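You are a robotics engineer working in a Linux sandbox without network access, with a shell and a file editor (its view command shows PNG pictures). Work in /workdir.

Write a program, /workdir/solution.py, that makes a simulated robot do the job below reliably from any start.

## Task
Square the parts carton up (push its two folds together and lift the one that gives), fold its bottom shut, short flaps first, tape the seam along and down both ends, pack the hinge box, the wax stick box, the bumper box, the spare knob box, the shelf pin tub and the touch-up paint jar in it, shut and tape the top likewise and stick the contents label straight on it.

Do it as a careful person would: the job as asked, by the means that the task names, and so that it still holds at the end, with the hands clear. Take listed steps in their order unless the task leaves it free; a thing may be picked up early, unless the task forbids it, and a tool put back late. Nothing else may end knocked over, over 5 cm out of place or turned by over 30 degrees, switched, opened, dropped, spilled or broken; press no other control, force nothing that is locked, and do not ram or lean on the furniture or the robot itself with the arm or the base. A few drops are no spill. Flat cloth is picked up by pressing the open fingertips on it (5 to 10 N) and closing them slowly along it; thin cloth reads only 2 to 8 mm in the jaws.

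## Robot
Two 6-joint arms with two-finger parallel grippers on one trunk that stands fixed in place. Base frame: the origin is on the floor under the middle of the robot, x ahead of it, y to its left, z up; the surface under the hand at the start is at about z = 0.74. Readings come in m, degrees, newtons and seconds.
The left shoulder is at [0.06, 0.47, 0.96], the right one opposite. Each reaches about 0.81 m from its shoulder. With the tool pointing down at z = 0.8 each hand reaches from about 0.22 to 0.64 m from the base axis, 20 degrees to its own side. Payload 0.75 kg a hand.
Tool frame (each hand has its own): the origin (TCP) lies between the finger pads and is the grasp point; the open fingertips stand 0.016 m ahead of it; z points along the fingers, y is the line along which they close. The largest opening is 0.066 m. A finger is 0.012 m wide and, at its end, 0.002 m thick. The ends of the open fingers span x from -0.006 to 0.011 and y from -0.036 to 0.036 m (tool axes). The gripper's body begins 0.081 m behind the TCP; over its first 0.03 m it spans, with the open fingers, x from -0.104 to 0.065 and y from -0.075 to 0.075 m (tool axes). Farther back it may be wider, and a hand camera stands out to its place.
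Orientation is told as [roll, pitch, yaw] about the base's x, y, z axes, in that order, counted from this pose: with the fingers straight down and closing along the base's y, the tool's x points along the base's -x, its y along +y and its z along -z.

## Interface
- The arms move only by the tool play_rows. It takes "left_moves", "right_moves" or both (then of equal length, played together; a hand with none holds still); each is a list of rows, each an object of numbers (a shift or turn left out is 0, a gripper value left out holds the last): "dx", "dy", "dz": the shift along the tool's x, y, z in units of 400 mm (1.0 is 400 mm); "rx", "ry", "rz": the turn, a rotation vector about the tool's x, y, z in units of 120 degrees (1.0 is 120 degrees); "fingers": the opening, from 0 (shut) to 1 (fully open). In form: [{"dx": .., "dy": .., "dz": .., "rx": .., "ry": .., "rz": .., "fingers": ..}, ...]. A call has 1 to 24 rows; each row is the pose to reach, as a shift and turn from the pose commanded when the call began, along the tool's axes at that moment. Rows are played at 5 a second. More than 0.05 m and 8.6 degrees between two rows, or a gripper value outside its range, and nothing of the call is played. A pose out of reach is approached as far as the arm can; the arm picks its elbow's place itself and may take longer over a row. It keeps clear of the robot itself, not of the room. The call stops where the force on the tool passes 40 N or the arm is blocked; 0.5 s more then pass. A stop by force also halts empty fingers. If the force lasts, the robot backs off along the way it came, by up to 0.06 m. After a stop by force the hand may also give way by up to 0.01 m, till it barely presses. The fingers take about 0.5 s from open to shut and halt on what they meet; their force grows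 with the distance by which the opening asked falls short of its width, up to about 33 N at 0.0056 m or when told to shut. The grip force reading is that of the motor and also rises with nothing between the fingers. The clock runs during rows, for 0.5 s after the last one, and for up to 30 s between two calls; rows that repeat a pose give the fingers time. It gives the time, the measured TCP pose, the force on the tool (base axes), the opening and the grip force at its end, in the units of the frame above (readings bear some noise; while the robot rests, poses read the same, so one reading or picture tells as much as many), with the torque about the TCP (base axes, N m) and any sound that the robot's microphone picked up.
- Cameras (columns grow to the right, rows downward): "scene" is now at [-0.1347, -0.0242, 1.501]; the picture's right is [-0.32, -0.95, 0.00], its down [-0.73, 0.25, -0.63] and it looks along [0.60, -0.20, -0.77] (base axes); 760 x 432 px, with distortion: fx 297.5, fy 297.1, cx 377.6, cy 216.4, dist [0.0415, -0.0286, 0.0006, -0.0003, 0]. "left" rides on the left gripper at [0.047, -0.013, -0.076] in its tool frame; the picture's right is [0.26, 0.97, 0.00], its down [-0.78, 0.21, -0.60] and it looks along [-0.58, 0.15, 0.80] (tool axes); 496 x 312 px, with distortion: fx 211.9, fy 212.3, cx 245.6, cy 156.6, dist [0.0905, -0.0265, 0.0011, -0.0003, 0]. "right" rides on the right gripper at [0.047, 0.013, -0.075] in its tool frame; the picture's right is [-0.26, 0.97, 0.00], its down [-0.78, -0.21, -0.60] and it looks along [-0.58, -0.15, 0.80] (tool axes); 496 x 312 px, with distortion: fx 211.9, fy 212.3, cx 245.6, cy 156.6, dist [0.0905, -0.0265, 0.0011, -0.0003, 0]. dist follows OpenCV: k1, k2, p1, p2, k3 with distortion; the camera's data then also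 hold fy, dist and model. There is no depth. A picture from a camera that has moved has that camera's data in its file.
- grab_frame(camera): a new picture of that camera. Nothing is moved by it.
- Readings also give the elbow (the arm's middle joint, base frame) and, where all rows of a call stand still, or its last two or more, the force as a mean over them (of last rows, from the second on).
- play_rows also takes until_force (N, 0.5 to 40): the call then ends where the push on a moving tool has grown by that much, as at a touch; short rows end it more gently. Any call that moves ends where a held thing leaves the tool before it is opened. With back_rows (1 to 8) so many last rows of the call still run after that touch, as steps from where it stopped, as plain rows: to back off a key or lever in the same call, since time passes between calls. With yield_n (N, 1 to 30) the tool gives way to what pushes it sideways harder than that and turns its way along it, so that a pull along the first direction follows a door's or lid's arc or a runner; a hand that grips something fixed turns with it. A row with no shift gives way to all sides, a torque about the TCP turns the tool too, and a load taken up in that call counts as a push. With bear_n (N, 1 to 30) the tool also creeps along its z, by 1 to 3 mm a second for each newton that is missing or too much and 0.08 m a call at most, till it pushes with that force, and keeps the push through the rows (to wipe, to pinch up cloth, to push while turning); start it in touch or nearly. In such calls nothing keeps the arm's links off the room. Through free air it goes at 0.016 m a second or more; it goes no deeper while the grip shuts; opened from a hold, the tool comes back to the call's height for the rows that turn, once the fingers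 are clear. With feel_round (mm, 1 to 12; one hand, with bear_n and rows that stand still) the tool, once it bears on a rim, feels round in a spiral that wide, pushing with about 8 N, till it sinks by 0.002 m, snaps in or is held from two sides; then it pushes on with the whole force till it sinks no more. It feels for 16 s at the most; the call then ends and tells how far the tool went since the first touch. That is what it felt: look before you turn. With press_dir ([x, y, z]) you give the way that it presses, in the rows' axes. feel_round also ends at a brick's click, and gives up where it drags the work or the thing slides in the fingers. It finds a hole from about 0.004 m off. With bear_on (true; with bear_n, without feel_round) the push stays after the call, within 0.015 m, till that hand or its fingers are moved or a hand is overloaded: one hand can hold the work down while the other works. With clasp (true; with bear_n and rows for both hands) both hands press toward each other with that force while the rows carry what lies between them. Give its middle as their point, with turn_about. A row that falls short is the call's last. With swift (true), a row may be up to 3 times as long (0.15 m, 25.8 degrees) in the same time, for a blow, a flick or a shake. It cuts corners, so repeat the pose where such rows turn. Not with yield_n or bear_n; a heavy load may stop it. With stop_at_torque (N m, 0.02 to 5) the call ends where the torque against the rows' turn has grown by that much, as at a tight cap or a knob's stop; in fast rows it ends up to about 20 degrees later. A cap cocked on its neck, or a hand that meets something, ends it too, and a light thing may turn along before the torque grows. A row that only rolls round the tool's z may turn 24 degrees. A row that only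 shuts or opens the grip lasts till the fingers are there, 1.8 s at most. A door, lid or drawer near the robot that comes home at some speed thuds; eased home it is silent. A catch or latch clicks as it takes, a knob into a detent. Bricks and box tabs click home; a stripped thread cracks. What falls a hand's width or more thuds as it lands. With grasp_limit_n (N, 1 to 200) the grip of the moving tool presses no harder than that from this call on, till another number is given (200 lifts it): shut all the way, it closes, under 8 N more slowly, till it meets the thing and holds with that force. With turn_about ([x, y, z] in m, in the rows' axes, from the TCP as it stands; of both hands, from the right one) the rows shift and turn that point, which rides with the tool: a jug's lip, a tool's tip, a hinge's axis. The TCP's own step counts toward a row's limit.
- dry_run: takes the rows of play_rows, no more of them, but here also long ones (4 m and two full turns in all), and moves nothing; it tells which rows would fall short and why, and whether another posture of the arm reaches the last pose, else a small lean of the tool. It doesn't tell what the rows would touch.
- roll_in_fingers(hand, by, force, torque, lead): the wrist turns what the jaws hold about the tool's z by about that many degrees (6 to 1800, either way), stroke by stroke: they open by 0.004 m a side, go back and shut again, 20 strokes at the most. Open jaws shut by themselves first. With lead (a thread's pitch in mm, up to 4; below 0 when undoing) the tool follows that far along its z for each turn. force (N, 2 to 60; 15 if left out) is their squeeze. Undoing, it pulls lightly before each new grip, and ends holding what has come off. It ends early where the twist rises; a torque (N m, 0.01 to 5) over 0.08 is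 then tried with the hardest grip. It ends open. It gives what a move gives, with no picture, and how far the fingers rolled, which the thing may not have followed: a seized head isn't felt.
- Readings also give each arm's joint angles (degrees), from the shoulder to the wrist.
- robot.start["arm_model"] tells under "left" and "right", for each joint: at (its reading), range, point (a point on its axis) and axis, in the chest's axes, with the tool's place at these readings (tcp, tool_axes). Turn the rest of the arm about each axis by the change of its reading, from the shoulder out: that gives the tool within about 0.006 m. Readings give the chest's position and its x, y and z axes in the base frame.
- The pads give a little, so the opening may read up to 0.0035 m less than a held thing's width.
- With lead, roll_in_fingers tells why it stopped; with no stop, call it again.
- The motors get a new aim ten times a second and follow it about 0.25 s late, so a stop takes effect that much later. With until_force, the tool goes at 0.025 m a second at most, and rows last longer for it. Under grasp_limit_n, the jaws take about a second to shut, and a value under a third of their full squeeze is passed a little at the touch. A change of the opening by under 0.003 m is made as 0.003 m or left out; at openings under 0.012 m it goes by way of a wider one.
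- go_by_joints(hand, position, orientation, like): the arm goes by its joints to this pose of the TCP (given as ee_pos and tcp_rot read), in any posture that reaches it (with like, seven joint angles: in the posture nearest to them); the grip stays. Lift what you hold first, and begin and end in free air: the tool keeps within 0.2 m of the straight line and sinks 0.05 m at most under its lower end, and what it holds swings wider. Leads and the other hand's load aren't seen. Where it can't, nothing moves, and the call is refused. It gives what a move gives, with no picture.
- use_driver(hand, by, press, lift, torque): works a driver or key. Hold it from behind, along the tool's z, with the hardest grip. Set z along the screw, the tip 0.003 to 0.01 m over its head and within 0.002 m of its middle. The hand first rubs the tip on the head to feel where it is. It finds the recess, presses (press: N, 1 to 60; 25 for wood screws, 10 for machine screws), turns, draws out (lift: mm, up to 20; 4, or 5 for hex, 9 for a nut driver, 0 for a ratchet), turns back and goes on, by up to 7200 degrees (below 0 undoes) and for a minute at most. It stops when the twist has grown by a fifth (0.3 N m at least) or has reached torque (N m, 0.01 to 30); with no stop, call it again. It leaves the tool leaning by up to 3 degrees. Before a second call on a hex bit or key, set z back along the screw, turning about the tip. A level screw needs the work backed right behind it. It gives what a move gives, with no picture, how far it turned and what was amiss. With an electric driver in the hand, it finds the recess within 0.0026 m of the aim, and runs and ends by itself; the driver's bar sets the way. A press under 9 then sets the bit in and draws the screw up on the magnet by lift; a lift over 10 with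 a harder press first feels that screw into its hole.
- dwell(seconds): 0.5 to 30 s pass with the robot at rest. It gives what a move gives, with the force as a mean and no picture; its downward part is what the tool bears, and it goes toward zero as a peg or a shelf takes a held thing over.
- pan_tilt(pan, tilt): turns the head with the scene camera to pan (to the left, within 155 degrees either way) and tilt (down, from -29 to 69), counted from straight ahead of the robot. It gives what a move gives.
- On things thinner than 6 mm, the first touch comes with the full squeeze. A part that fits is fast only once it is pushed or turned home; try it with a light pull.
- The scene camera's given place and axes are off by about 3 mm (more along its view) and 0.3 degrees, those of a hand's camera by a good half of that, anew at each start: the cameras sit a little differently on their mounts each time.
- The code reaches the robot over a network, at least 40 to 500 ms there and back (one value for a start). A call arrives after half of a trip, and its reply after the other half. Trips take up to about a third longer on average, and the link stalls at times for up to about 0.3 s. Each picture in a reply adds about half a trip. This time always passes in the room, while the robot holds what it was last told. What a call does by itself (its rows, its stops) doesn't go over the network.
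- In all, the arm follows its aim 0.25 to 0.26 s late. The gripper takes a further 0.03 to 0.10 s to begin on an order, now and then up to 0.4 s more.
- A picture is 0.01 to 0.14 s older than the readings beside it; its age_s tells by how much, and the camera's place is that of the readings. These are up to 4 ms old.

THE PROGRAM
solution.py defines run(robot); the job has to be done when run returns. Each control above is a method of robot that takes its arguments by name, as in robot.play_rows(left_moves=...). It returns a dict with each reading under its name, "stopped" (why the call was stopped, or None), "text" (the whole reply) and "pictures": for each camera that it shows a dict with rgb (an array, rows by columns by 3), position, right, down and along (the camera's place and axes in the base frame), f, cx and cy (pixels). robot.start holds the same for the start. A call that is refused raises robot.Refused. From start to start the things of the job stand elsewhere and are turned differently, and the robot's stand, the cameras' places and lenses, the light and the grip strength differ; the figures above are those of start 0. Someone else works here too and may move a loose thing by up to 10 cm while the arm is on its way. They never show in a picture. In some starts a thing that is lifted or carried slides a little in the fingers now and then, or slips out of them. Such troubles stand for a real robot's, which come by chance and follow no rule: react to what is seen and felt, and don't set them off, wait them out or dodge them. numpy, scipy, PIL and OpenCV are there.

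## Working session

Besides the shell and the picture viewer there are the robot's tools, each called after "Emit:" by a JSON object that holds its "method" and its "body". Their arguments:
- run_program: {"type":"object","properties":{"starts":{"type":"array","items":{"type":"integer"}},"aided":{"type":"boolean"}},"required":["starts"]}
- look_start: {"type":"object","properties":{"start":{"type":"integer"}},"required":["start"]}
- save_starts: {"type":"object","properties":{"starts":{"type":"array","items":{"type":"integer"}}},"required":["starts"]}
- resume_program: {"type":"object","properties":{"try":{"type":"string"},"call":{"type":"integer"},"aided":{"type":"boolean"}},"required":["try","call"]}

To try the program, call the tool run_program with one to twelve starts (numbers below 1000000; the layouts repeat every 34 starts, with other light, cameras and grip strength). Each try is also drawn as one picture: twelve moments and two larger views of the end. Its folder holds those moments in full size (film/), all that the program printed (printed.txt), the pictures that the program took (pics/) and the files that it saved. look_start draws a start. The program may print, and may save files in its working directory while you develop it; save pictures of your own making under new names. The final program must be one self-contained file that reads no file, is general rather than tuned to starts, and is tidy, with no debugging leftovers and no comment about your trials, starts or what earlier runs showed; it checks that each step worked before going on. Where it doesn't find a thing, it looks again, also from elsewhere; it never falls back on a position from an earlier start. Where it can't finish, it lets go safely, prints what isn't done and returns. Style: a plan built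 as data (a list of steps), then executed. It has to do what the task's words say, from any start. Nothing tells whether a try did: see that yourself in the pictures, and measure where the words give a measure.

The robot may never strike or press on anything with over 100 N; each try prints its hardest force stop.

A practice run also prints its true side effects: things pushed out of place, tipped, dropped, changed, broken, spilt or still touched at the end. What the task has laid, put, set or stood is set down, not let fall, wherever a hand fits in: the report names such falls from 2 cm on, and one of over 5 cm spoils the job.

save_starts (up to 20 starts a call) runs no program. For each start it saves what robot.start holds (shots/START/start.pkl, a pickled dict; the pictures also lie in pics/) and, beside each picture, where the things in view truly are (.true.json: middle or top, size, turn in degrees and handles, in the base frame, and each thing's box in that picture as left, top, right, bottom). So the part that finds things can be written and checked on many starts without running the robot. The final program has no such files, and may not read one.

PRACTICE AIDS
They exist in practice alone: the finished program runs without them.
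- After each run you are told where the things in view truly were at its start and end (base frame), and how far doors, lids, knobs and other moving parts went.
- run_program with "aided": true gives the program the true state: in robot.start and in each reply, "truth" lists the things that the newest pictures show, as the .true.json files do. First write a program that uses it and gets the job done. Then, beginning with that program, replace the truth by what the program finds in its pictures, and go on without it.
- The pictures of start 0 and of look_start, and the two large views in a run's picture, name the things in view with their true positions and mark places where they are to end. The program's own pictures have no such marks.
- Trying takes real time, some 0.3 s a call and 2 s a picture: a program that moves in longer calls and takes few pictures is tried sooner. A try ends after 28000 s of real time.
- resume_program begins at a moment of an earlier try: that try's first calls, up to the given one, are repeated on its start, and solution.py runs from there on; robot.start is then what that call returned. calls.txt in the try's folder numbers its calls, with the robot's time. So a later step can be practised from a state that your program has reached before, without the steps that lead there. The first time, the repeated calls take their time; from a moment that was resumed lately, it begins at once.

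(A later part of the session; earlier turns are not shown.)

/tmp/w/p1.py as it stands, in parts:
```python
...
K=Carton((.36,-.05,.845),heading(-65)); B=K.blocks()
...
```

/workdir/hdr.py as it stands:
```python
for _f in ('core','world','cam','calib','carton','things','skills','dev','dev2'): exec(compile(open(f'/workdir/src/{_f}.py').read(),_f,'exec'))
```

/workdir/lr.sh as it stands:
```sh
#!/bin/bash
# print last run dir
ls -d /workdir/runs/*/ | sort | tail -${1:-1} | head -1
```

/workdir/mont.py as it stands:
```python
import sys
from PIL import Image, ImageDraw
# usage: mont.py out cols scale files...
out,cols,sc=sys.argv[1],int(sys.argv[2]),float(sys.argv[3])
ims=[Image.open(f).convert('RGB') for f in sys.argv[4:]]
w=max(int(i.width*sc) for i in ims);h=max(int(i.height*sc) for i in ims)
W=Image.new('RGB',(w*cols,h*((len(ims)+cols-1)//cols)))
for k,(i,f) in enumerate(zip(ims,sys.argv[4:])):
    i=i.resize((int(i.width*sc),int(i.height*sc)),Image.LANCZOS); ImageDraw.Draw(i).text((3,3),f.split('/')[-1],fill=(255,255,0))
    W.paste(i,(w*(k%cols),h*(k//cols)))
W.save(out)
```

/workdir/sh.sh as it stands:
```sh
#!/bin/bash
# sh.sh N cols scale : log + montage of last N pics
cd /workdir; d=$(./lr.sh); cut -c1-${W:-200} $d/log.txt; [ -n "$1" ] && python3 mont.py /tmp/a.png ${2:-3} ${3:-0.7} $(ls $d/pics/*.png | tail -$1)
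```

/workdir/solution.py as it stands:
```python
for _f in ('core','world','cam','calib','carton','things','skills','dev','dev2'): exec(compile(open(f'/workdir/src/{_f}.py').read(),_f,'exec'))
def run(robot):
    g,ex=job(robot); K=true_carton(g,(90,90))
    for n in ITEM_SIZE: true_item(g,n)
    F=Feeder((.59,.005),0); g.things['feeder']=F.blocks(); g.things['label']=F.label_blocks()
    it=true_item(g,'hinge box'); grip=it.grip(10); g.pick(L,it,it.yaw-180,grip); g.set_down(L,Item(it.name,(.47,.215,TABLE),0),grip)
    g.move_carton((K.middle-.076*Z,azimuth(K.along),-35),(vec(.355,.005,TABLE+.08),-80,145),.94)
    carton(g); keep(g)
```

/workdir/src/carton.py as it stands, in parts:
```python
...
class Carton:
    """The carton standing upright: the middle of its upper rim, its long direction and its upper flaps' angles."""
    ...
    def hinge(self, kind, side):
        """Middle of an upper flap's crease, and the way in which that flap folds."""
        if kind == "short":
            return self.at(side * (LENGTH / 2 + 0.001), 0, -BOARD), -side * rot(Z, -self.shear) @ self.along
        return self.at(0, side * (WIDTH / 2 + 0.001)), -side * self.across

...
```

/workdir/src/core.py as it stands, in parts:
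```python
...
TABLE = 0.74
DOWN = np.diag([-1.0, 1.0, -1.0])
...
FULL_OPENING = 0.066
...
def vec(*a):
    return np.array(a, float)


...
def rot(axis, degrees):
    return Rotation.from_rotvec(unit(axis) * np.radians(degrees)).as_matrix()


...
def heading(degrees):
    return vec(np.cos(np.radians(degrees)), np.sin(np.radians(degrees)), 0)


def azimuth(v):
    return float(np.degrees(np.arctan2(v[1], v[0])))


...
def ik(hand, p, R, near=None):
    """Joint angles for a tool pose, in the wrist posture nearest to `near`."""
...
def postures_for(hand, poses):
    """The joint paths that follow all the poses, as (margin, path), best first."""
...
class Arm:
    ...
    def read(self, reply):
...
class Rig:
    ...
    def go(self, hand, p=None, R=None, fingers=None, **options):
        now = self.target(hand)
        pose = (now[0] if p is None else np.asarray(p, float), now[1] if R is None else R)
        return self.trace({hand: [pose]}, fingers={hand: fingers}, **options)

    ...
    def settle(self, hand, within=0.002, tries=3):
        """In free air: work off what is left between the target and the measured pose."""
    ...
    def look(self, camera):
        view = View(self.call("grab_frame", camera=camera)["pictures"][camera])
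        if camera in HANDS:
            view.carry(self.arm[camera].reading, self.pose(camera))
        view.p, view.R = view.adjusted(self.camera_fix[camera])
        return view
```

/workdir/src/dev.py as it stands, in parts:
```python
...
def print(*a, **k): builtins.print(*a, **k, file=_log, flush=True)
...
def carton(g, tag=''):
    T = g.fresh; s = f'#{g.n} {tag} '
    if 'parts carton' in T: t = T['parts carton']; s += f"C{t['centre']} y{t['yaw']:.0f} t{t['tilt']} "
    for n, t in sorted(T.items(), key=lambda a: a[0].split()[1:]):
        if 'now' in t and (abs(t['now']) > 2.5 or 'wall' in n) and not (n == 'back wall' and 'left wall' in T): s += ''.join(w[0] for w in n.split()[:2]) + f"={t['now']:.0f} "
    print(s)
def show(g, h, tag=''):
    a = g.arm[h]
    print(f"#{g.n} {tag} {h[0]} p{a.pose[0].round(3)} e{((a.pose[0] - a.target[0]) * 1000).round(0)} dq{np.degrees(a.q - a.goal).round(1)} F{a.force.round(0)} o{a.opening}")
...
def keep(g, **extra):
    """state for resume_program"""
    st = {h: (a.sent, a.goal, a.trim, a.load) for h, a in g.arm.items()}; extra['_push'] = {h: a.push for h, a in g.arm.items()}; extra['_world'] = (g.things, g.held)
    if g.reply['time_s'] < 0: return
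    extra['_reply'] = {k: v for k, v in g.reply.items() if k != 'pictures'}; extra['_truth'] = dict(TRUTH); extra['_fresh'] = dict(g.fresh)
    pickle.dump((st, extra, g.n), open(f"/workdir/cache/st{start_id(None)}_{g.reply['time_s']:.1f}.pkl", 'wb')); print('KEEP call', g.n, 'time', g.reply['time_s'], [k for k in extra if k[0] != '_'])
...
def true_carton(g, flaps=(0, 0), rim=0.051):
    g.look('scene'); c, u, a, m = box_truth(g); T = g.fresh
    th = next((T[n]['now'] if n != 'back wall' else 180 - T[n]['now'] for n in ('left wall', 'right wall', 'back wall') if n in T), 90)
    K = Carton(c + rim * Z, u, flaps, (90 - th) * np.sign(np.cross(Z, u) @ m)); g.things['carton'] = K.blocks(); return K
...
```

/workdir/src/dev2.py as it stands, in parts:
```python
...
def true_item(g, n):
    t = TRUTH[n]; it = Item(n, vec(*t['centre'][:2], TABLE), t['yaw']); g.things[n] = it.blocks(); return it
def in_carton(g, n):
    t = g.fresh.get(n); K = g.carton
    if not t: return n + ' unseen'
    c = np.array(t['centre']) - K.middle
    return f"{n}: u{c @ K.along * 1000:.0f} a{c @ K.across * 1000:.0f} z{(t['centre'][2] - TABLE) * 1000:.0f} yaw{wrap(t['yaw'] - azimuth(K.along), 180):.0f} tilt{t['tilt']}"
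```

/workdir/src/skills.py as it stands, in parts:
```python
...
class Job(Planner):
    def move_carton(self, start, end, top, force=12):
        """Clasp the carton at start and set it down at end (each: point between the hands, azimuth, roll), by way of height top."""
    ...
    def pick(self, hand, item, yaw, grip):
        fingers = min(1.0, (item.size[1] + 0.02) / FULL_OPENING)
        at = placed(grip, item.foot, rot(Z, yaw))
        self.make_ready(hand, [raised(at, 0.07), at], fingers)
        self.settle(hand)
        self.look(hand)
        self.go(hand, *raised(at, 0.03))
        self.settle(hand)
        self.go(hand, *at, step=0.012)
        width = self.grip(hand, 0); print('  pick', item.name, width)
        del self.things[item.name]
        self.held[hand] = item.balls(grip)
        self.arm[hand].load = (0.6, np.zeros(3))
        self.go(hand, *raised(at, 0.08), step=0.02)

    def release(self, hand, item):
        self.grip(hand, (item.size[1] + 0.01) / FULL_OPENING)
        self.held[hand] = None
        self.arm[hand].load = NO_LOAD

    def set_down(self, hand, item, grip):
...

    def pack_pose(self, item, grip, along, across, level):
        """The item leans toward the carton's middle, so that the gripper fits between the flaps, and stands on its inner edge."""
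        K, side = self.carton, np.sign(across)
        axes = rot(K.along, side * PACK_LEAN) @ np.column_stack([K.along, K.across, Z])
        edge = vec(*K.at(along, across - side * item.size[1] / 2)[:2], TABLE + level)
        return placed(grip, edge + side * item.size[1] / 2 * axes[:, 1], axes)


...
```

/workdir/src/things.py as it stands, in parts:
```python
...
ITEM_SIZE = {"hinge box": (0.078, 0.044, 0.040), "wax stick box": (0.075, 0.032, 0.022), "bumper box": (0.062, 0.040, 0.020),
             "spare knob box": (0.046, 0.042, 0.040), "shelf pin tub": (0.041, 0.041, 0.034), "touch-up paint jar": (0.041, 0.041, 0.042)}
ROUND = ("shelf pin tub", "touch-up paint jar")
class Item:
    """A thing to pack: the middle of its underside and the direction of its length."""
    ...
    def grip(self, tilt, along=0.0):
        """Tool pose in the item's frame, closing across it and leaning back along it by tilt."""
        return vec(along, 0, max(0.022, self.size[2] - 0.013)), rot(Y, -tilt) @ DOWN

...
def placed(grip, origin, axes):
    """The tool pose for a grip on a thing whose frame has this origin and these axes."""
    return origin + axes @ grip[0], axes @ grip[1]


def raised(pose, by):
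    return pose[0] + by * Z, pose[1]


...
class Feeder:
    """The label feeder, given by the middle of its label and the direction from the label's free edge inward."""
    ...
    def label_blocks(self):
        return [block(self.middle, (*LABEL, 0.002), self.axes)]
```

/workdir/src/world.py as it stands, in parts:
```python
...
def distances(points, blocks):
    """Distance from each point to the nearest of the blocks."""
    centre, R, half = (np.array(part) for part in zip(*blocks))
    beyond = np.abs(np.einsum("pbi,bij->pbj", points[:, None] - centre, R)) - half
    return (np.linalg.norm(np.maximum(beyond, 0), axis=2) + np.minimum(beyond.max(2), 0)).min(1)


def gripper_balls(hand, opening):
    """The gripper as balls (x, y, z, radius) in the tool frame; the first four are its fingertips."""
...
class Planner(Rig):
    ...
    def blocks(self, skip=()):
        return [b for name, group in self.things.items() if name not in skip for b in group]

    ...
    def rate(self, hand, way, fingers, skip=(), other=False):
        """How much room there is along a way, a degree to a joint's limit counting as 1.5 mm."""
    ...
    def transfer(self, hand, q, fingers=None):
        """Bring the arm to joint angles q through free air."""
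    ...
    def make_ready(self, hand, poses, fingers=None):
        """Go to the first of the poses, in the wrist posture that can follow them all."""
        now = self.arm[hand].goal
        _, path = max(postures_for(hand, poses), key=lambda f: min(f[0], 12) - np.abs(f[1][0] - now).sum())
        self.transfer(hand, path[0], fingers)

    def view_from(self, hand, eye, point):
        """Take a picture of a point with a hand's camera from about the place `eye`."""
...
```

View /tmp/a.png

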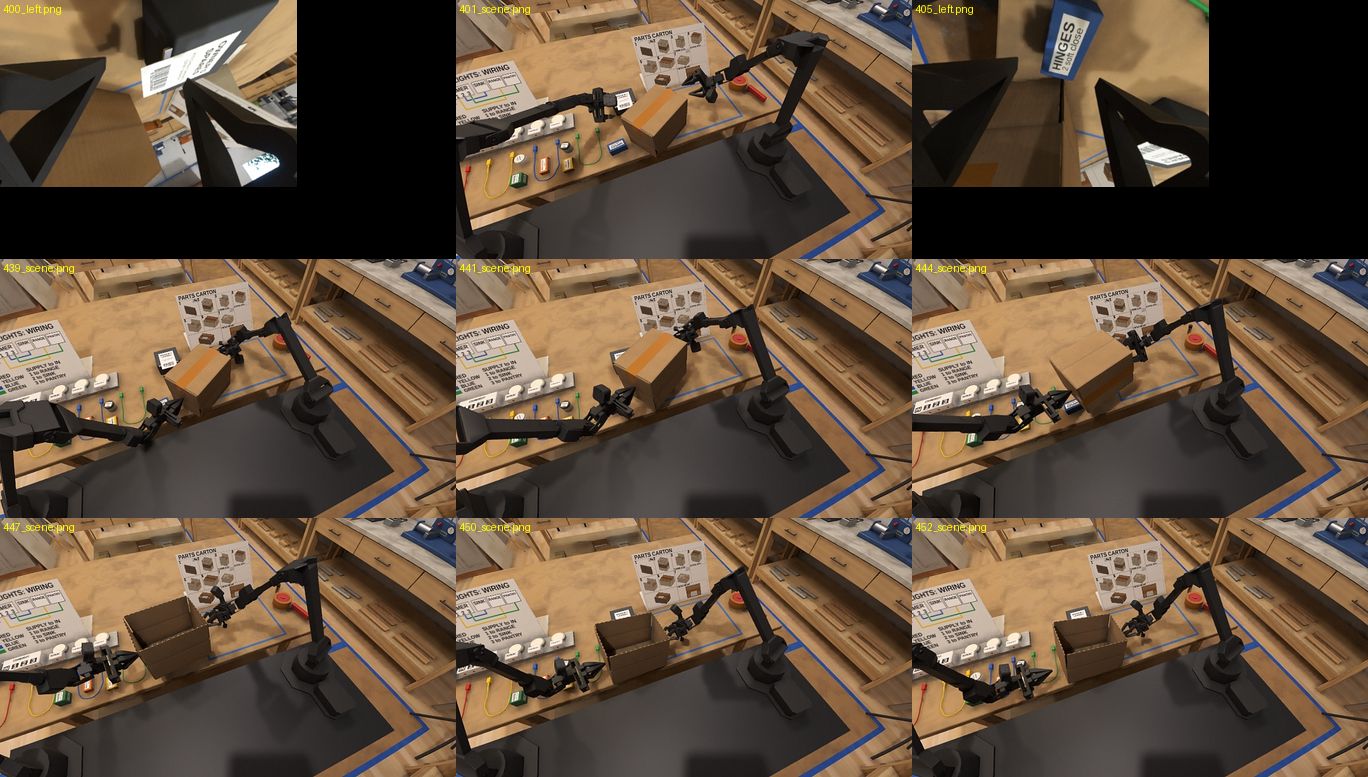

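```bash
cd /workdir; cat /tmp/w/p1.py | head -70; cat > solution.py < hdr.py; cat >> solution.py <<'E'
def run(robot):
    g,ex=job(robot); K=true_carton(g,(90,90))
    for n in ITEM_SIZE: true_item(g,n)
    F=Feeder((.59,.005),0); g.things['feeder']=F.blocks(); g.things['label']=F.label_blocks()
    it=true_item(g,'hinge box'); opts=[]
    for yaw in (it.yaw,it.yaw-180):
        for tilt in range(-40,50,10):
            at=placed(it.grip(tilt),it.foot,rot(Z,yaw)); to=placed(it.grip(tilt),vec(.47,.215,TABLE),np.eye(3))
            opts.append((min(g.rate(L,[raised(at,.07),at],1,('hinge box','bench')),g.rate(L,[raised(to,.07),to],1,('hinge box','bench'))),yaw,tilt))
    print(sorted(opts)[::-1][:4]); _,yaw,tilt=max(opts); grip=it.grip(tilt)
    g.pick(L,it,yaw,grip); g.set_down(L,Item(it.name,(.47,.215,TABLE),0),grip)
    g.move_carton((K.middle-.076*Z,azimuth(K.along),-35),(vec(.36,.005,TABLE+.08),-80,145),.94)
    carton(g); keep(g)
E
python3 mock.py 0 732.4; cat /tmp/mock/log.txt | head
```

```text
for _f in ('core','world','carton'): exec(open(f'/workdir/src/{_f}.py').read())
np.set_printoptions(precision=3,suppress=True,linewidth=170)
def tool(K,u,a,z,th,ln):
    R=np.column_stack([-K.along,K.across,-Z])     # camera toward -u
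    return vec(*K.at(u,a)[:2],z), rot(K.along,ln)@rot(K.across,-th)@R
K=Carton((.36,-.05,.845),heading(-65)); B=K.blocks()
P={'wax':(-.060,-.034,.768,.032),'hinge':(.006,-.036,.779,.044),'knob':(-.026,.036,.779,.042),'jar':(.028,.036,.781,.041),'tub':(.003,-.036,.815,.041),'bumper':(0,.036,.81,.04),'bump far':(.066,-.034,.768,.04)}
best={}
for n,(u,a,z,w) in P.items():
    res=[]
    for th in range(-20,50,2):
        for ln in range(10,32,2):
            p,R=tool(K,u,a,z,th,np.sign(a)*ln); b=gripper_balls('left',w+.01); b=np.vstack([b,[0,0,-.2,.036]])
            res.append((min((distances(p+dz*Z+b[16:,:3]@R.T,B)-b[16:,3]).min() for dz in (0,.03,.06)),th,ln))
    res.sort(reverse=True); ok=[r for r in res if r[0]>res[0][0]-.0015]
    print(n,round(res[0][0],4),'th',sorted({r[1] for r in ok}),'lean',sorted({r[2] for r in ok})); best[n]=(int(np.median([r[1] for r in ok])),int(np.median([r[2] for r in ok])))
for c in((.36,-.0),(.36,-.05),(.37,-.08),(.38,-.11)):
  for az in (-56,-70,-85):
    K=Carton((*c,.845),heading(az)); s=''
    for n,(u,a,z,w) in P.items():
        p,R=tool(K,u,a,z,best[n][0],np.sign(a)*best[n][1])
        try: s+=f" {n} {postures_for('left',[(p+(.975-z)*Z,R),(p,R)])[0][0]:.0f}"
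        except OutOfReach: s+=f' {n} no'
    print(c,az,s)
   !! call 111 gap 6 margin 8
   !! call 112 gap 6 margin 8
   !! call 113 gap 6 margin 8
   !! call 114 gap 7 margin 8
mock ok
   box c[ 0.382 -0.116  0.876] u[ 0.56 -0.83  0.  ] a[ 0.  0. -1.] th89 n12 res3.3
[(0.027464878100774984, -82.0, 40), (0.025360393670369845, 98.0, -20), (0.02167422534751615, -82.0, 30), (0.014571288336067151, 98.0, -10)]
  pick hinge box 0.0659
   !! call 111 gap 6 margin 8
   !! call 112 gap 6 margin 8
   !! call 113 gap 6 margin 8
   !! call 114 gap 7 margin 8
#115 clasped l p[ 0.306 -0.002  0.857] e[ 5. -3.  8.] dq[ 0.3 -0.4 -0.8 -0.  -0.1  0.1] F[-1.  0.  1.] o0.0659
#115  r p[ 0.452 -0.219  0.85 ] e[-9. 13. -1.] dq[ 1.9  0.   0.3  0.2  0.  -0. ] F[-0. -0. -1.] o0.0659
   box c[ 0.382 -0.116  0.876] u[ 0.56 -0.83  0.  ] a[ 0.  0. -1.] th89 n12 res3.3
```

Emit:
{"method": "resume_program", "body": {"try": "054_start0", "call": 337, "aided": true}}

```text
start 0: the program ran to its end; ended at 808 s after 47 calls; force stops 0; side effects: none; picture: runs/064_start0/film.png
truly, at the start (base frame, m): hinge box middle [0.308, 0.049, 0.76], turned 97.0 degrees; parts carton inside top [0.425, -0.26, 0.828], turned -90.0 degrees; wax stick box middle [0.345, -0.045, 0.751], turned -89.0 degrees; bumper box middle [0.424, 0.112, 0.75], turned 159.0 degrees; spare knob box middle [0.42, -0.045, 0.76], turned -89.0 degrees; shelf pin tub middle [0.502, 0.003, 0.757], turned 146.0 degrees; touch-up paint jar middle [0.414, 0.019, 0.761], turned -159.0 degrees; contents label middle [0.59, 0.005, 0.815], turned -90.0 degrees; parts carton front bottom flap middle [0.376, -0.26, 0.742], turned to 0.0 degrees (shut 90.0, open 0.0); parts carton left bottom flap middle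 [0.38, -0.225, 0.749], turned to 0.0 degrees (shut 90.0, open 0.0); parts carton back bottom flap middle [0.376, -0.43, 0.752], turned to 0.0 degrees (shut 90.0, open 0.0); parts carton left wall middle [0.47, -0.225, 0.749], turned to 2.0 degrees (shut 90.0, open 0.0); parts carton back wall middle [0.47, -0.43, 0.752], turned to 178.0 degrees (shut 90.0, open 0.0); parts carton left top flap middle [0.56, -0.225, 0.749], turned to 0.0 degrees (shut 90.0, open 0.0); parts carton front top flap middle [0.564, -0.26, 0.742], turned to 0.0 degrees (shut 90.0, open 0.0); parts carton back top flap middle [0.564, -0.43, 0.752], turned to 0.0 degrees (shut 90.0, open 0.0)
truly, at the end (base frame, m): parts carton middle [0.438, 0.019, 0.792], turned -81.0 degrees; hinge box middle [0.464, 0.218, 0.76], turned 180.0 degrees; wax stick box middle [0.393, 0.407, 0.751], turned 1.0 degrees; bumper box middle [0.358, 0.311, 0.75], turned -179.0 degrees; spare knob box middle [0.355, 0.499, 0.76], turned 0.0 degrees; shelf pin tub middle [0.456, 0.499, 0.757], turned -165.0 degrees; touch-up paint jar middle [0.446, 0.31, 0.761], turned -106.0 degrees; contents label middle [0.59, 0.005, 0.815], turned -90.0 degrees; parts carton right top flap middle [0.37, -0.115, 0.882], turned to -0.0 degrees (shut 90.0, open 0.0); parts carton left top flap middle [0.333, 0.126, 0.882], turned to -0.0 degrees (shut 90.0, open 0.0); parts carton left wall middle [0.333, 0.126, 0.792], turned to 89.3 degrees (shut 90.0, open 0.0); parts carton right wall middle [0.37, -0.115, 0.792], turned to 89.3 degrees (shut 90.0, open 0.0); green light lead middle [0.396, 0.22, 0.743]; parts carton left bottom flap middle [0.34, 0.083, 0.746], turned to 89.9 degrees (shut 90.0, open 0.0); parts carton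 right bottom flap middle [0.363, -0.073, 0.746], turned to 89.9 degrees (shut 90.0, open 0.0); parts carton front top flap middle [0.437, 0.019, 0.886], turned to 1.1 degrees (shut 90.0, open 0.0)
truly, parts that move: parts carton front bottom flap turns from 90 (shut) to 0 (open) degrees: 0 at the start, 0 to 90.2 on the way, 90.1 at the end; parts carton left bottom flap turns from 90 (shut) to 0 (open) degrees: 0 at the start, 0 to 90 on the way, 89.9 at the end; parts carton back bottom flap turns from 90 (shut) to 0 (open) degrees: 0 at the start, 0 to 90.3 on the way, 90.1 at the end; parts carton left wall turns from 90 (shut) to 0 (open) degrees: 2 at the start, 2 to 89.3 on the way, 89.3 at the end; parts carton back wall turns from 90 (shut) to 0 (open) degrees: 178 at the start, 90.7 to 178 on the way, 90.7 at the end; parts carton left top flap turns from 90 (shut) to 0 (open) degrees: 0 at the start, 0 to 0 on the way, -0 at the end; parts carton front top flap turns from 90 (shut) to 0 (open) degrees: 0 at the start, 0 to 1.1 on the way, 1.1 at the end; parts carton back top flap turns from 90 (shut) to 0 (open) degrees: 0 at the start, 0 to 1.3 on the way, 1.2 at the end
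```

```bash
cd /workdir; tail -3 $(./lr.sh)/log.txt; tail -2 $(./lr.sh)/calls.txt; cat > solution.py < hdr.py; cat >> solution.py <<'E'
PACKING = (("wax stick box", -0.066, -0.038, 0.005, -12, 0.0225, -0.012), ("hinge box", 0.006, -0.038, 0.005, 6, 0, 0),
           ("spare knob box", -0.026, 0.038, 0.005, 0, 0, 0), ("touch-up paint jar", 0.028, 0.038, 0.005, 19, 0, 0),
           ("shelf pin tub", 0.006, -0.038, 0.045, 5, 0, 0), ("bumper box", 0.0, 0.038, 0.047, 5, 0, 0))
def run(robot):
    g,ex=job(robot); K=g.carton=true_carton(g)
    g.transfer(R, ik(R, vec(.35,-.45,1.0), DOWN))
    for name,u,a,level,tilt,off,slide in PACKING:
        it=true_item(g,name); grip=it.grip(tilt,off); opts=[]
        for yaw in (range(-180,180,20) if name in ROUND else (it.yaw,it.yaw-180)):
            at=placed(grip,it.foot,rot(Z,yaw)); opts.append((g.rate(L,[raised(at,.07),at],1,(name,'bench')),yaw))
        print(name,max(opts)); g.pick(L,it,max(opts)[1],grip)
        at=g.pack_pose(it,grip,u,a,level); top=(vec(*at[0][:2],.975),at[1])
        print('  rate',g.rate(L,[top,at],(it.size[1]+.01)/FULL_OPENING,('bench',)))
        g.make_ready(L,[top,at]); g.settle(L)
        g.go(L,*raised(at,.02),step=.02); g.settle(L); show(g,L,'above')
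        g.go(L,*g.pack_pose(it,grip,u+slide,a,level+.008),step=.008)
        at=g.pack_pose(it,grip,u+slide,a,level-.001)
        g.go(L,*at,step=.006); show(g,L,'at'); g.look(L); print('  ',in_carton(g,name))
        g.release(L,it); g.go(L,*raised(at,.03),step=.012); g.go(L,*top); g.look(L); print('  ',in_carton(g,name))
    g.transfer(L, ik(L, vec(.35,.35,1.0), DOWN)); true_carton(g)
    for n in ITEM_SIZE: print(in_carton(g,n))
    keep(g)
E
python3 mock.py 0 808.2; cat /tmp/mock/log.txt | head -40
```

```text
   box c[0.352 0.005 0.792] u[ 0.15 -0.99 -0.  ] a[0. 0. 1.] th89 n8 res2.6
#132  C[0.438, 0.019, 0.792] y-81 t90 lb=90 rb=90 lw=89 rw=89 
KEEP call 132 time 807.9 []
383 807.9 s play_rows
384 808.0 s grab_frameTraceback (most recent call last):
  File "/workdir/mock.py", line 37, in <module>
    runpy.run_path('/workdir/solution.py')['run'](Mock(n,sys.argv[2] if len(sys.argv)>2 else None));print('mock ok')
                                                  ~~~~^^^^^^^^^^^^^^^^^^^^^^^^^^^^^^^^^^^^^^^^^^^^
  File "/workdir/mock.py", line 12, in __init__
    ex=pickle.load(open(f'/workdir/cache/st{n}_{t}.pkl','rb'))[1]; s.start.update(ex['_reply']); s.start['truth']=list({'red tape gun':gun,**ex['_truth'],**ex['_fresh']}.values())
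                   ~~~~^^^^^^^^^^^^^^^^^^^^^^^^^^^^^^^^^^^^^^
FileNotFoundError: [Errno 2] No such file or directory: '/workdir/cache/st0_808.2.pkl'
```

```bash
cd /workdir; python3 mock.py 0 807.9; cat /tmp/mock/log.txt | grep -v "^#\|^   [a-z]" | head -40
```

```text
mock ok
wax stick box (0.034207345973374104, 1.0)
  pick wax stick box 0.0
  rate 0.007486178148089122
hinge box (0.02271387572431868, 180.0)
  pick hinge box 0.0
  rate 0.005813156361390489
spare knob box (0.03581488959873973, 0.0)
  pick spare knob box 0.0
  rate 0.00653114913408675
touch-up paint jar (0.03810136457605163, -160)
  pick touch-up paint jar 0.0
  rate 0.00511981672086112
shelf pin tub (0.05778971961950979, -120)
  pick shelf pin tub 0.0
  rate 0.00760693519819477
bumper box (0.03230688486561116, -359.0)
  pick bumper box 0.0
  rate 0.007634175910395197
hinge box: u-193 a143 z20 yaw81 tilt0
wax stick box: u-391 a101 z11 yaw82 tilt0
bumper box: u-301 a52 z10 yaw82 tilt0
spare knob box: u-488 a77 z20 yaw81 tilt0
shelf pin tub: u-472 a177 z17 yaw-84 tilt0
touch-up paint jar: u-287 a139 z21 yaw-25 tilt0
```

Emit:
{"method": "resume_program", "body": {"try": "064_start0", "call": 383, "aided": true}}

```text
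start 0: the program ran to its end; ended at 1071 s after 154 calls; force stops 1, the hardest at 40 N; side effects: none; picture: runs/065_start0/film.png
truly, at the start (base frame, m): hinge box middle [0.308, 0.049, 0.76], turned 97.0 degrees; parts carton inside top [0.425, -0.26, 0.828], turned -90.0 degrees; wax stick box middle [0.345, -0.045, 0.751], turned -89.0 degrees; bumper box middle [0.424, 0.112, 0.75], turned 159.0 degrees; spare knob box middle [0.42, -0.045, 0.76], turned -89.0 degrees; shelf pin tub middle [0.502, 0.003, 0.757], turned 146.0 degrees; touch-up paint jar middle [0.414, 0.019, 0.761], turned -159.0 degrees; contents label middle [0.59, 0.005, 0.815], turned -90.0 degrees; parts carton front bottom flap middle [0.376, -0.26, 0.742], turned to 0.0 degrees (shut 90.0, open 0.0); parts carton left bottom flap middle [0.38, -0.225, 0.749], turned to 0.0 degrees (shut 90.0, open 0.0); parts carton back bottom flap middle [0.376, -0.43, 0.752], turned to 0.0 degrees (shut 90.0, open 0.0); parts carton left wall middle [0.47, -0.225, 0.749], turned to 2.0 degrees (shut 90.0, open 0.0); parts carton back wall middle [0.47, -0.43, 0.752], turned to 178.0 degrees (shut 90.0, open 0.0); parts carton left top flap middle [0.56, -0.225, 0.749], turned to 0.0 degrees (shut 90.0, open 0.0); parts carton front top flap middle [0.564, -0.26, 0.742], turned to 0.0 degrees (shut 90.0, open 0.0); parts carton back top flap middle [0.564, -0.43, 0.752], turned to 0.0 degrees (shut 90.0, open 0.0)
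truly, at the end (base frame, m): parts carton middle [0.435, 0.028, 0.792], turned -81.0 degrees; hinge box middle [0.299, 0.002, 0.775], turned -76.0 degrees; bumper box middle [0.383, 0.001, 0.8], turned 99.0 degrees; spare knob box middle [0.382, 0.034, 0.767], turned 6.0 degrees; shelf pin tub middle [0.322, -0.086, 0.768], turned -159.0 degrees; contents label middle [0.59, 0.005, 0.815], turned -90.0 degrees; parts carton left top flap middle [0.329, 0.133, 0.882], turned to -0.0 degrees (shut 90.0, open 0.0); blue light lead middle [0.396, 0.405, 0.743]; green light lead middle [0.396, 0.22, 0.743]; blue plug middle [0.506, 0.357, 0.747], turned -90.0 degrees; parts carton left wall middle [0.329, 0.133, 0.792], turned to 89.3 degrees (shut 90.0, open 0.0); green plug middle [0.506, 0.268, 0.747], turned -90.0 degrees; blue plug middle [0.506, 0.453, 0.747], turned -90.0 degrees; parts carton front top flap middle [0.434, 0.027, 0.886], turned to 1.0 degrees (shut 90.0, open 0.0); red tape gun middle [0.494, -0.68, 0.769], turned 10.0 degrees; parts carton right top flap middle [0.369, -0.108, 0.882], turned to -0.0 degrees (shut 90.0, open 0.0)
truly, parts that move: parts carton front bottom flap turns from 90 (shut) to 0 (open) degrees: 0 at the start, 0 to 90.2 on the way, 90 at the end; parts carton left bottom flap turns from 90 (shut) to 0 (open) degrees: 0 at the start, 0 to 90 on the way, 89.7 at the end; parts carton back bottom flap turns from 90 (shut) to 0 (open) degrees: 0 at the start, 0 to 90.3 on the way, 90 at the end; parts carton left wall turns from 90 (shut) to 0 (open) degrees: 2 at the start, 2 to 89.3 on the way, 89.3 at the end; parts carton back wall turns from 90 (shut) to 0 (open) degrees: 178 at the start, 90.7 to 178 on the way, 90.7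 at the end; parts carton left top flap turns from 90 (shut) to 0 (open) degrees: 0 at the start, 0 to 0 on the way, -0 at the end; parts carton front top flap turns from 90 (shut) to 0 (open) degrees: 0 at the start, 0 to 1.1 on the way, 1 at the end; parts carton back top flap turns from 90 (shut) to 0 (open) degrees: 0 at the start, 0 to 1.3 on the way, 0.4 at the end
```

```bash
cd /workdir; W=150 ./sh.sh; python3 mont.py /tmp/a.png 4 0.7 $(ls $(./lr.sh)/pics/*.png | tail -19 | awk 'NR%3!=1')
```

```text
   box c[0.352 0.005 0.792] u[ 0.15 -0.99 -0.  ] a[0. 0. 1.] th89 n8 res2.6
wax stick box (0.034207345973374104, 1.0)
  pick wax stick box 0.0311
  rate 0.007486178148089136
#151 above l p[0.316 0.042 0.792] e[ 0. -1.  1.] dq[-0.  -0.1 -0.2 -0.1 -0.   0. ] F[-3.  4. -0.] o0.0307
#153 at l p[0.315 0.052 0.777] e[ 1. -3.  7.] dq[-0.1 -0.3 -0.8 -0.1  0.8 -0.5] F[-9. 10.  3.] o0.0307
   wax stick box: u-72 a-41 z23 yaw1 tilt18
   wax stick box: u-71 a-44 z18 yaw1 tilt0
hinge box (0.023397347778078156, 180.0)
  pick hinge box 0.0433
  rate 0.0058131563613905615
#179 above l p[ 0.326 -0.005  0.798] e[ 1. -0.  1.] dq[ 0.  -0.2  0.1 -0.1 -0.2 -0.1] F[ 4. -4.  2.] o0.0433
#181 at l p[ 0.323 -0.009  0.786] e[-2. -4.  9.] dq[-0.2 -0.7 -0.4 -0.4  0.6 -0.4] F[-0.  0.  7.] o0.0433
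   hinge box: u2 a-38 z41 yaw-7 tilt27
   hinge box: u2 a-41 z36 yaw-6 tilt22
spare knob box (0.03581488959873973, 0.0)
  pick spare knob box 0.0411
  rate 0.006531149134086785
#205 above l p[0.375 0.036 0.797] e[-0.  0. -0.] dq[ 0.   0.   0.  -0.1  0.   0.2] F[ 4. -8. -1.] o0.0411
#207 at l p[0.379 0.034 0.788] e[ 4. -2. 11.] dq[ 0.2 -1.1 -0.1  0.3  0.1 -0.2] F[2. 0. 3.] o0.0411
   spare knob box: u-19 a28 z41 yaw-1 tilt20
   spare knob box: u-17 a32 z25 yaw4 tilt5
touch-up paint jar (0.03810136457605163, -160)
  pick touch-up paint jar 0.0385
  rate 0.005119816720861202
#228 above l p[ 0.385 -0.029  0.822] e[  2. -11.  23.] dq[-0.3 -1.8 -0.6  0.5 -0.7 -0.3] F[  0. -10.  25.] o0.0389
   >> 230 ['stopped in row 4 (left hand): the force on the tool passed its limit at 40 N (the readings are from after the stop); the commanded pose is
#230 at l p[ 0.386 -0.012  0.784] e[-0.  0.  0.] dq[0. 0. 0. 0. 0. 0.] F[ 1. -2.  3.] o0.0396
   touch-up paint jar: u14 a30 z29 yaw52 tilt16
   touch-up paint jar: u18 a32 z27 yaw68 tilt6
shelf pin tub (0.05778971961950979, -120)
  pick shelf pin tub 0.0381
  rate 0.007606935198194787
#252 above l p[ 0.324 -0.005  0.834] e[ 1. -0.  1.] dq[ 0.  -0.1  0.   0.  -0.1 -0.1] F[-8. 10. -2.] o0.0381
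#254 at l p[ 0.325 -0.01   0.823] e[ 2. -4. 12.] dq[ 0.  -0.9 -0.5 -0.5  0.2 -0.2] F[-10.  13.   2.] o0.0381
   shelf pin tub: u5 a-36 z78 yaw-44 tilt19
   shelf pin tub: u86 a-43 z28 yaw-78 tilt87
bumper box (0.03230688486561116, -359.0)
  pick bumper box 0.0381
  rate 0.007634175910395231
#277 above l p[0.382 0.01  0.833] e[ 0. -0. -1.] dq[ 0.   0.2 -0.2  0.   0.  -0.1] F[-3.  6. -2.] o0.0381
#279 at l p[0.382 0.009 0.816] e[ 0. -1.  3.] dq[-0.  -0.1 -0.2  0.   0.1 -0.1] F[-3.  3. -1.] o0.0381
   bumper box: u9 a28 z66 yaw-1 tilt19
   bumper box: u9 a30 z60 yaw0 tilt1
   box c[0.35  0.013 0.792] u[ 0.17 -0.99  0.  ] a[-0. -0.  1.] th89 n5 res1.3
hinge box: u-5 a-53 z35 yaw5 tilt19
wax stick box unseen
bumper box: u9 a30 z60 yaw0 tilt1
spare knob box: u-24 a34 z27 yaw87 tilt90
shelf pin tub: u86 a-43 z28 yaw-78 tilt87
touch-up paint jar unseen
KEEP call 286 time 1071.2 []
```

View /tmp/a.png

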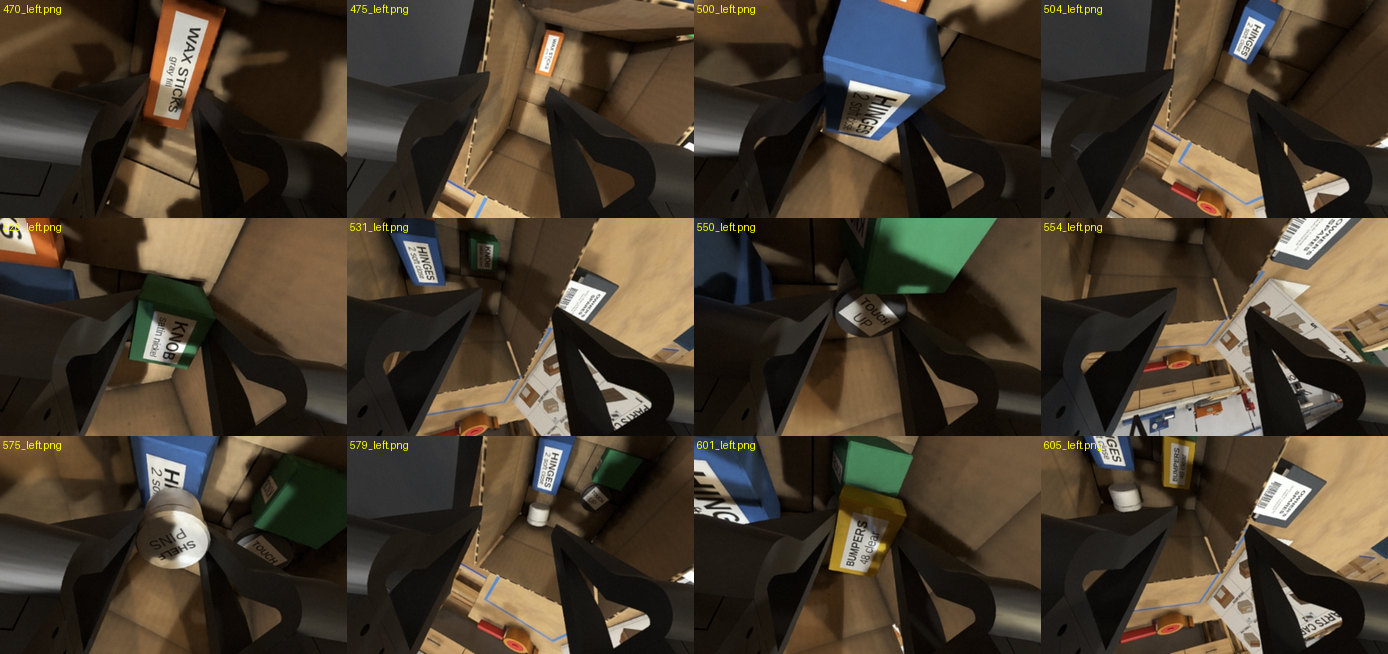

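```bash
cd /workdir
cat > /tmp/w/p2.py <<'E'
for _f in ('core','world','carton','things'): exec(open(f'/workdir/src/{_f}.py').read())
np.set_printoptions(precision=3,suppress=True,linewidth=170)
def pose(K,item,grip,along,across,level,lean):
    side=np.sign(lean) or 1
    axes = rot(K.along, lean) @ np.column_stack([K.along, K.across, Z])
    edge = vec(*K.at(along, across - side * item.size[1] / 2)[:2], TABLE + level)
    return placed(grip, edge + side * item.size[1] / 2 * axes[:, 1], axes)
K=Carton((.36,0,.843),heading(-80)); B=K.blocks()
P=[('wax stick box',(-.066,-.079),.004,.007,.0225),('bumper box',(.072,.086),-.008,.007,-.016),('hinge box',(0.002,),-.042,.006,0),('touch-up paint jar',(-.022,),.042,.005,0),('shelf pin tub',(.044,.028),.042,.006,0),('spare knob box',(.002,),-.042,.046,0)]
best={}
for n,us,a,z,off in P:
    res=[]; it=Item(n,(0,0,0),0)
    for th in range(-20,50,2):
        for ln in (range(10,32,2) if abs(a)>.03 else range(0,10,2)):
            b=gripper_balls('left',it.size[1]+.01); b=np.vstack([b,[0,0,-.2,.036]]); m=1
            for u,dzs in ((us[0],(0,.03,.06,.09)),(us[-1],(0,))):
                p,R=pose(K,it,it.grip(th,off),u,a,z,np.sign(a)*ln)
                m=min(m,min((distances(p+dz*Z+b[:,:3]@R.T,B)-b[:,3]).min() for dz in dzs))
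            res.append((m,th,ln))
    res.sort(reverse=True); ok=[r for r in res if r[0]>res[0][0]-.0015]
    print(n,round(res[0][0],4),'th',sorted({r[1] for r in ok}),'lean',sorted({r[2] for r in ok})); best[n]=(int(np.median([r[1] for r in ok])),int(np.median([r[2] for r in ok])))
    B+=Item(n,vec(*K.at(us[-1],a)[:2],TABLE+z),-80).blocks()
for c in((.36,.02),(.36,-.0),(.36,-.03),(.33,-.0),(.33,-.03),(.36,-.05)):
  for az in (-60,-70,-80):
    K=Carton((*c,.845),heading(az)); s=''
    for n,us,a,z,off in P:
        it=Item(n,(0,0,0),0); p,R=pose(K,it,it.grip(best[n][0],off),us[0],a,z,np.sign(a)*best[n][1])
        try: s+=f" {n[:4]} {postures_for('left',[(vec(*p[:2],.975),R),(p,R)])[0][0]:.0f}"
        except OutOfReach: s+=f' {n[:4]} no'
    print(c,az,s)
E
python3 /tmp/w/p2.py
```

```text
wax stick box 0.0085 th [-20, -18, -16, -14, -12, -10, -8] lean [2]
bumper box 0.0071 th [32, 34, 36, 38, 40] lean [4]
hinge box 0.0086 th [0, 2, 4, 6, 8, 10, 12, 14, 16, 18, 20] lean [18, 20]
touch-up paint jar 0.0077 th [-16, -14, -12, -10, -8, -6, -4, -2, 0, 2, 4, 6, 8, 10, 12, 14, 16, 18] lean [18, 20]
shelf pin tub 0.0052 th [18, 20, 22, 24] lean [20]
spare knob box 0.0086 th [0, 2, 4, 6, 8, 10, 12, 14, 16, 18, 20] lean [18, 20]
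(0.36, 0.02) -60  wax  17 bump 9 hing 23 touc 23 shel 22 spar 27
(0.36, 0.02) -70  wax  17 bump 14 hing 22 touc 24 shel 23 spar 26
(0.36, 0.02) -80  wax  17 bump 20 hing 20 touc 25 shel 23 spar 24
(0.36, -0.0) -60  wax  9 bump 11 hing 20 touc 20 shel 19 spar 24
(0.36, -0.0) -70  wax  10 bump 15 hing 19 touc 21 shel 20 spar 23
(0.36, -0.0) -80  wax  11 bump 21 hing 17 touc 22 shel 20 spar 21
(0.36, -0.03) -60  wax  no bump 15 hing 15 touc 13 shel 13 spar 19
(0.36, -0.03) -70  wax  no bump 18 hing 12 touc 15 shel 14 spar 12
(0.36, -0.03) -80  wax  no bump 17 hing 1 touc 17 shel 15 spar 1
(0.33, -0.0) -60  wax  16 bump 8 hing 23 touc 22 shel 21 spar 27
(0.33, -0.0) -70  wax  17 bump 12 hing 22 touc 23 shel 22 spar 26
(0.33, -0.0) -80  wax  17 bump 18 hing 21 touc 24 shel 23 spar 25
(0.33, -0.03) -60  wax  no bump 12 hing 19 touc 17 shel 16 spar 22
(0.33, -0.03) -70  wax  no bump 15 hing 17 touc 18 shel 17 spar 21
(0.33, -0.03) -80  wax  no bump 20 hing 15 touc 19 shel 18 spar 19
(0.36, -0.05) -60  wax  no bump 15 hing no touc no shel 1 spar no
(0.36, -0.05) -70  wax  no bump 15 hing no touc no shel 10 spar no
(0.36, -0.05) -80  wax  no bump 14 hing no touc 5 shel 11 spar no
```

```bash
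cd /workdir; python3 - <<'E'
import re
s=open('src/skills.py').read()
s=s[:s.index("    def pack_pose")]+'''    def pack_pose(self, item, grip, along, across, level):
        """The item leans toward the carton's middle, so that the gripper fits between the flaps, and stands on its inner edge."""
        K, side = self.carton, np.copysign(1, across)
        axes = rot(K.along, 460 * across) @ np.column_stack([K.along, K.across, Z])
        edge = vec(*K.at(along, across - side * item.size[1] / 2)[:2], TABLE + level)
        return placed(grip, edge + side * item.size[1] / 2 * axes[:, 1], axes)
'''
s=s.replace("""        self.go(hand, *at, step=0.012)
        width""","""        self.go(hand, *at, step=0.012)
        self.settle(hand, 0.003, 1); show(self, hand, 'pick')
        width""")
open('src/skills.py','w').write(s)
s=open('src/things.py').read()
s=s.replace("max(0.022, self.size[2] - 0.013)","max(0.019, self.size[2] - 0.015)")
open('src/things.py','w').write(s)
E
cat > solution.py < hdr.py; cat >> solution.py <<'E'
PACKING = (("wax stick box", (-0.066,-.079), 0.004, 0.007, -12, 0.0225), ("bumper box", (0.072,.086), -0.008, 0.007, 36, -.016), ("hinge box", (0.002,.002), -0.042, 0.006, 8, 0),
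           ("touch-up paint jar", (-.022,-.022), 0.042, 0.005, 4, 0), ("shelf pin tub", (0.044,.028), 0.042, 0.006, 22, 0), ("spare knob box", (.002,.002), -0.042, 0.046, 8, 0))
def run(robot):
    g,ex=job(robot); K=g.carton=true_carton(g)
    g.transfer(R, ik(R, vec(.35,-.45,1.0), DOWN))
    for name,us,a,level,tilt,off in PACKING:
        it=true_item(g,name); grip=it.grip(tilt,off); opts=[]
        for yaw in (range(-180,180,20) if name in ROUND else (it.yaw,it.yaw-180)):
            at=placed(grip,it.foot,rot(Z,yaw)); opts.append((g.rate(L,[raised(at,.07),at],1,(name,'bench')),yaw))
        print(name,max(opts)); g.pick(L,it,max(opts)[1],grip)
        at=g.pack_pose(it,grip,us[0],a,level); top=(vec(*at[0][:2],.975),at[1])
        g.make_ready(L,[top,at]); g.settle(L)
        g.go(L,*raised(at,.05),step=.02); g.settle(L); show(g,L,'above')
        g.go(L,*raised(at,.009),step=.012); show(g,L,'low'); g.settle(L,.002,2); show(g,L,'low')
        g.go(L,*g.pack_pose(it,grip,us[1],a,level+.008),step=.006); show(g,L,'slid')
        at=g.pack_pose(it,grip,us[1],a,level-.001)
        g.go(L,*at,step=.006); show(g,L,'at'); g.settle(L,.003,1); show(g,L,'at'); g.look(L); print('  ',in_carton(g,name))
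        g.release(L,it); g.go(L,*raised(at,.03),step=.012); g.go(L,*top); g.look(L); print('  ',in_carton(g,name))
    g.transfer(L, ik(L, vec(.35,.35,1.0), DOWN)); g.carton=true_carton(g)
    g.view_from(L,K.at(0,0,.22),K.at(0,0,-.1))
    for n in ITEM_SIZE: print(in_carton(g,n))
    keep(g)
E
python3 mock.py 0 807.9; cat /tmp/mock/log.txt | grep -v "^#\|^   [a-z]" | head -12
```

```text
mock ok
wax stick box (0.032514547723767835, 1.0)
  pick wax stick box 0.0
bumper box (0.02861776835972092, -359.0)
  pick bumper box 0.0
hinge box (0.025637998430087044, 180.0)
  pick hinge box 0.0
touch-up paint jar (0.056550638722668065, 60)
  pick touch-up paint jar 0.0
shelf pin tub (0.04225566095173383, -120)
  pick shelf pin tub 0.0
spare knob box (0.018210280149246406, 0.0)
  pick spare knob box 0.0
```

Emit:
{"method": "resume_program", "body": {"try": "064_start0", "call": 383, "aided": true}}

```text
start 0: the program crashed; ended at 889 s after 48 calls; force stops 0; side effects: spares bumpers is still touched; spares wax was dropped, not set down; wax stick box was let fall 5 cm into its place; picture: runs/066_start0/film.png
truly, at the start (base frame, m): hinge box middle [0.308, 0.049, 0.76], turned 97.0 degrees; parts carton inside top [0.425, -0.26, 0.828], turned -90.0 degrees; wax stick box middle [0.345, -0.045, 0.751], turned -89.0 degrees; bumper box middle [0.424, 0.112, 0.75], turned 159.0 degrees; spare knob box middle [0.42, -0.045, 0.76], turned -89.0 degrees; shelf pin tub middle [0.502, 0.003, 0.757], turned 146.0 degrees; touch-up paint jar middle [0.414, 0.019, 0.761], turned -159.0 degrees; contents label middle [0.59, 0.005, 0.815], turned -90.0 degrees; parts carton front bottom flap middle [0.376, -0.26, 0.742], turned to 0.0 degrees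 (shut 90.0, open 0.0); parts carton left bottom flap middle [0.38, -0.225, 0.749], turned to 0.0 degrees (shut 90.0, open 0.0); parts carton back bottom flap middle [0.376, -0.43, 0.752], turned to 0.0 degrees (shut 90.0, open 0.0); parts carton left wall middle [0.47, -0.225, 0.749], turned to 2.0 degrees (shut 90.0, open 0.0); parts carton back wall middle [0.47, -0.43, 0.752], turned to 178.0 degrees (shut 90.0, open 0.0); parts carton left top flap middle [0.56, -0.225, 0.749], turned to 0.0 degrees (shut 90.0, open 0.0); parts carton front top flap middle [0.564, -0.26, 0.742], turned to 0.0 degrees (shut 90.0, open 0.0); parts carton back top flap middle [0.564, -0.43, 0.752], turned to 0.0 degrees (shut 90.0, open 0.0)
truly, at the end (base frame, m): parts carton middle [0.438, 0.019, 0.792], turned -81.0 degrees; hinge box middle [0.464, 0.218, 0.76], turned 180.0 degrees; wax stick box middle [0.428, 0.395, 0.751], turned -12.0 degrees; bumper box middle [0.286, 0.056, 1.369], turned 172.0 degrees; spare knob box middle [0.355, 0.499, 0.76], turned 0.0 degrees; shelf pin tub middle [0.456, 0.499, 0.757], turned -165.0 degrees; touch-up paint jar middle [0.446, 0.31, 0.761], turned -106.0 degrees; contents label middle [0.59, 0.005, 0.815], turned -90.0 degrees; parts carton right top flap middle [0.37, -0.115, 0.882], turned to -0.0 degrees (shut 90.0, open 0.0); red tape gun middle [0.494, -0.68, 0.769], turned 10.0 degrees; parts carton right wall middle [0.37, -0.115, 0.792], turned to 89.3 degrees (shut 90.0, open 0.0)
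truly, parts that move: parts carton front bottom flap turns from 90 (shut) to 0 (open) degrees: 0 at the start, 0 to 90.1 on the way, 90.1 at the end; parts carton left bottom flap turns from 90 (shut) to 0 (open) degrees: 0 at the start, 0 to 89.9 on the way, 89.9 at the end; parts carton back bottom flap turns from 90 (shut) to 0 (open) degrees: 0 at the start, 0 to 90.1 on the way, 90.1 at the end; parts carton left wall turns from 90 (shut) to 0 (open) degrees: 2 at the start, 2 to 89.3 on the way, 89.3 at the end; parts carton back wall turns from 90 (shut) to 0 (open) degrees: 178 at the start, 90.7 to 178 on the way, 90.7 at the end; parts carton left top flap turns from 90 (shut) to 0 (open) degrees: 0 at the start, 0 to 0 on the way, -0 at the end; parts carton front top flap turns from 90 (shut) to 0 (open) degrees: 0 at the start, 0 to 1.1 on the way, 1.1 at the end; parts carton back top flap turns from 90 (shut) to 0 (open) degrees: 0 at the start, 0 to 1.2 on the way, 1.2 at the end
Traceback (most recent call last):
  File "solution.py", line 13, in run
    g.make_ready(L,[top,at]); g.settle(L)
    ~~~~~~~~~~~~^^^^^^^^^^^^
  File "world", line 168, in make_ready
  File "world", line 140, in transfer
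<run_path>.Trouble: the left arm is blocked on its way
```

```bash
cd /workdir; W=110 ./sh.sh 2 2 1
```

```text
   box c[0.352 0.005 0.792] u[ 0.15 -0.99 -0.  ] a[0. 0. 1.] th89 n8 res2.6
wax stick box (0.032514547723767835, 1.0)
#144 pick l p[0.416 0.407 0.76 ] e[1. 0. 1.] dq[-0.1 -0.2 -0.1  0.3  0.1 -0. ] F[-3.  1. -0.] o0.0522
  pick wax stick box 0.0311
   >> 146 ['stopped in row 6 (left hand): the held thing left the tool; the commanded pose is now the measured
#152 above l p[0.349 0.049 0.816] e[ 1. -0. -1.] dq[ 0.   0.2 -0.3  0.1  0.2  0. ] F[-6. 11.  0.] o0.0
#153 low l p[0.349 0.049 0.773] e[ 1.  1. -2.] dq[ 0.   0.4 -0.2  0.1  0.2 -0.1] F[-0.  2.  1.] o0.0
#155 low l p[0.349 0.049 0.774] e[ 1.  0. -2.] dq[-0.   0.3 -0.2  0.4  0.1  0. ] F[ 6. -9. -2.] o0.0
#156 slid l p[0.348 0.063 0.771] e[ 1.  2. -3.] dq[ 0.1  0.5 -0.2  0.3  0.1  0.1] F[ 3. -6. -3.] o0.0
#157 at l p[0.347 0.063 0.767] e[0. 1. 2.] dq[ 0.1 -0.4  0.5  0.  -0.1 -0.2] F[-4.  6. -1.] o0.0
#157 at l p[0.347 0.063 0.767] e[0. 1. 2.] dq[ 0.1 -0.4  0.5  0.  -0.1 -0.2] F[-4.  6. -1.] o0.0
   wax stick box: u-374 a134 z11 yaw69 tilt0
   wax stick box: u-374 a134 z11 yaw69 tilt0
bumper box (0.02861776835972092, -359.0)
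#173 pick l p[0.343 0.31  0.759] e[ 1. -1.  0.] dq[ 0.1  0.  -0.1  0.3  0.1 -0.2] F[ 2. -2. -1.] o0.0599
  pick bumper box 0.0381
```

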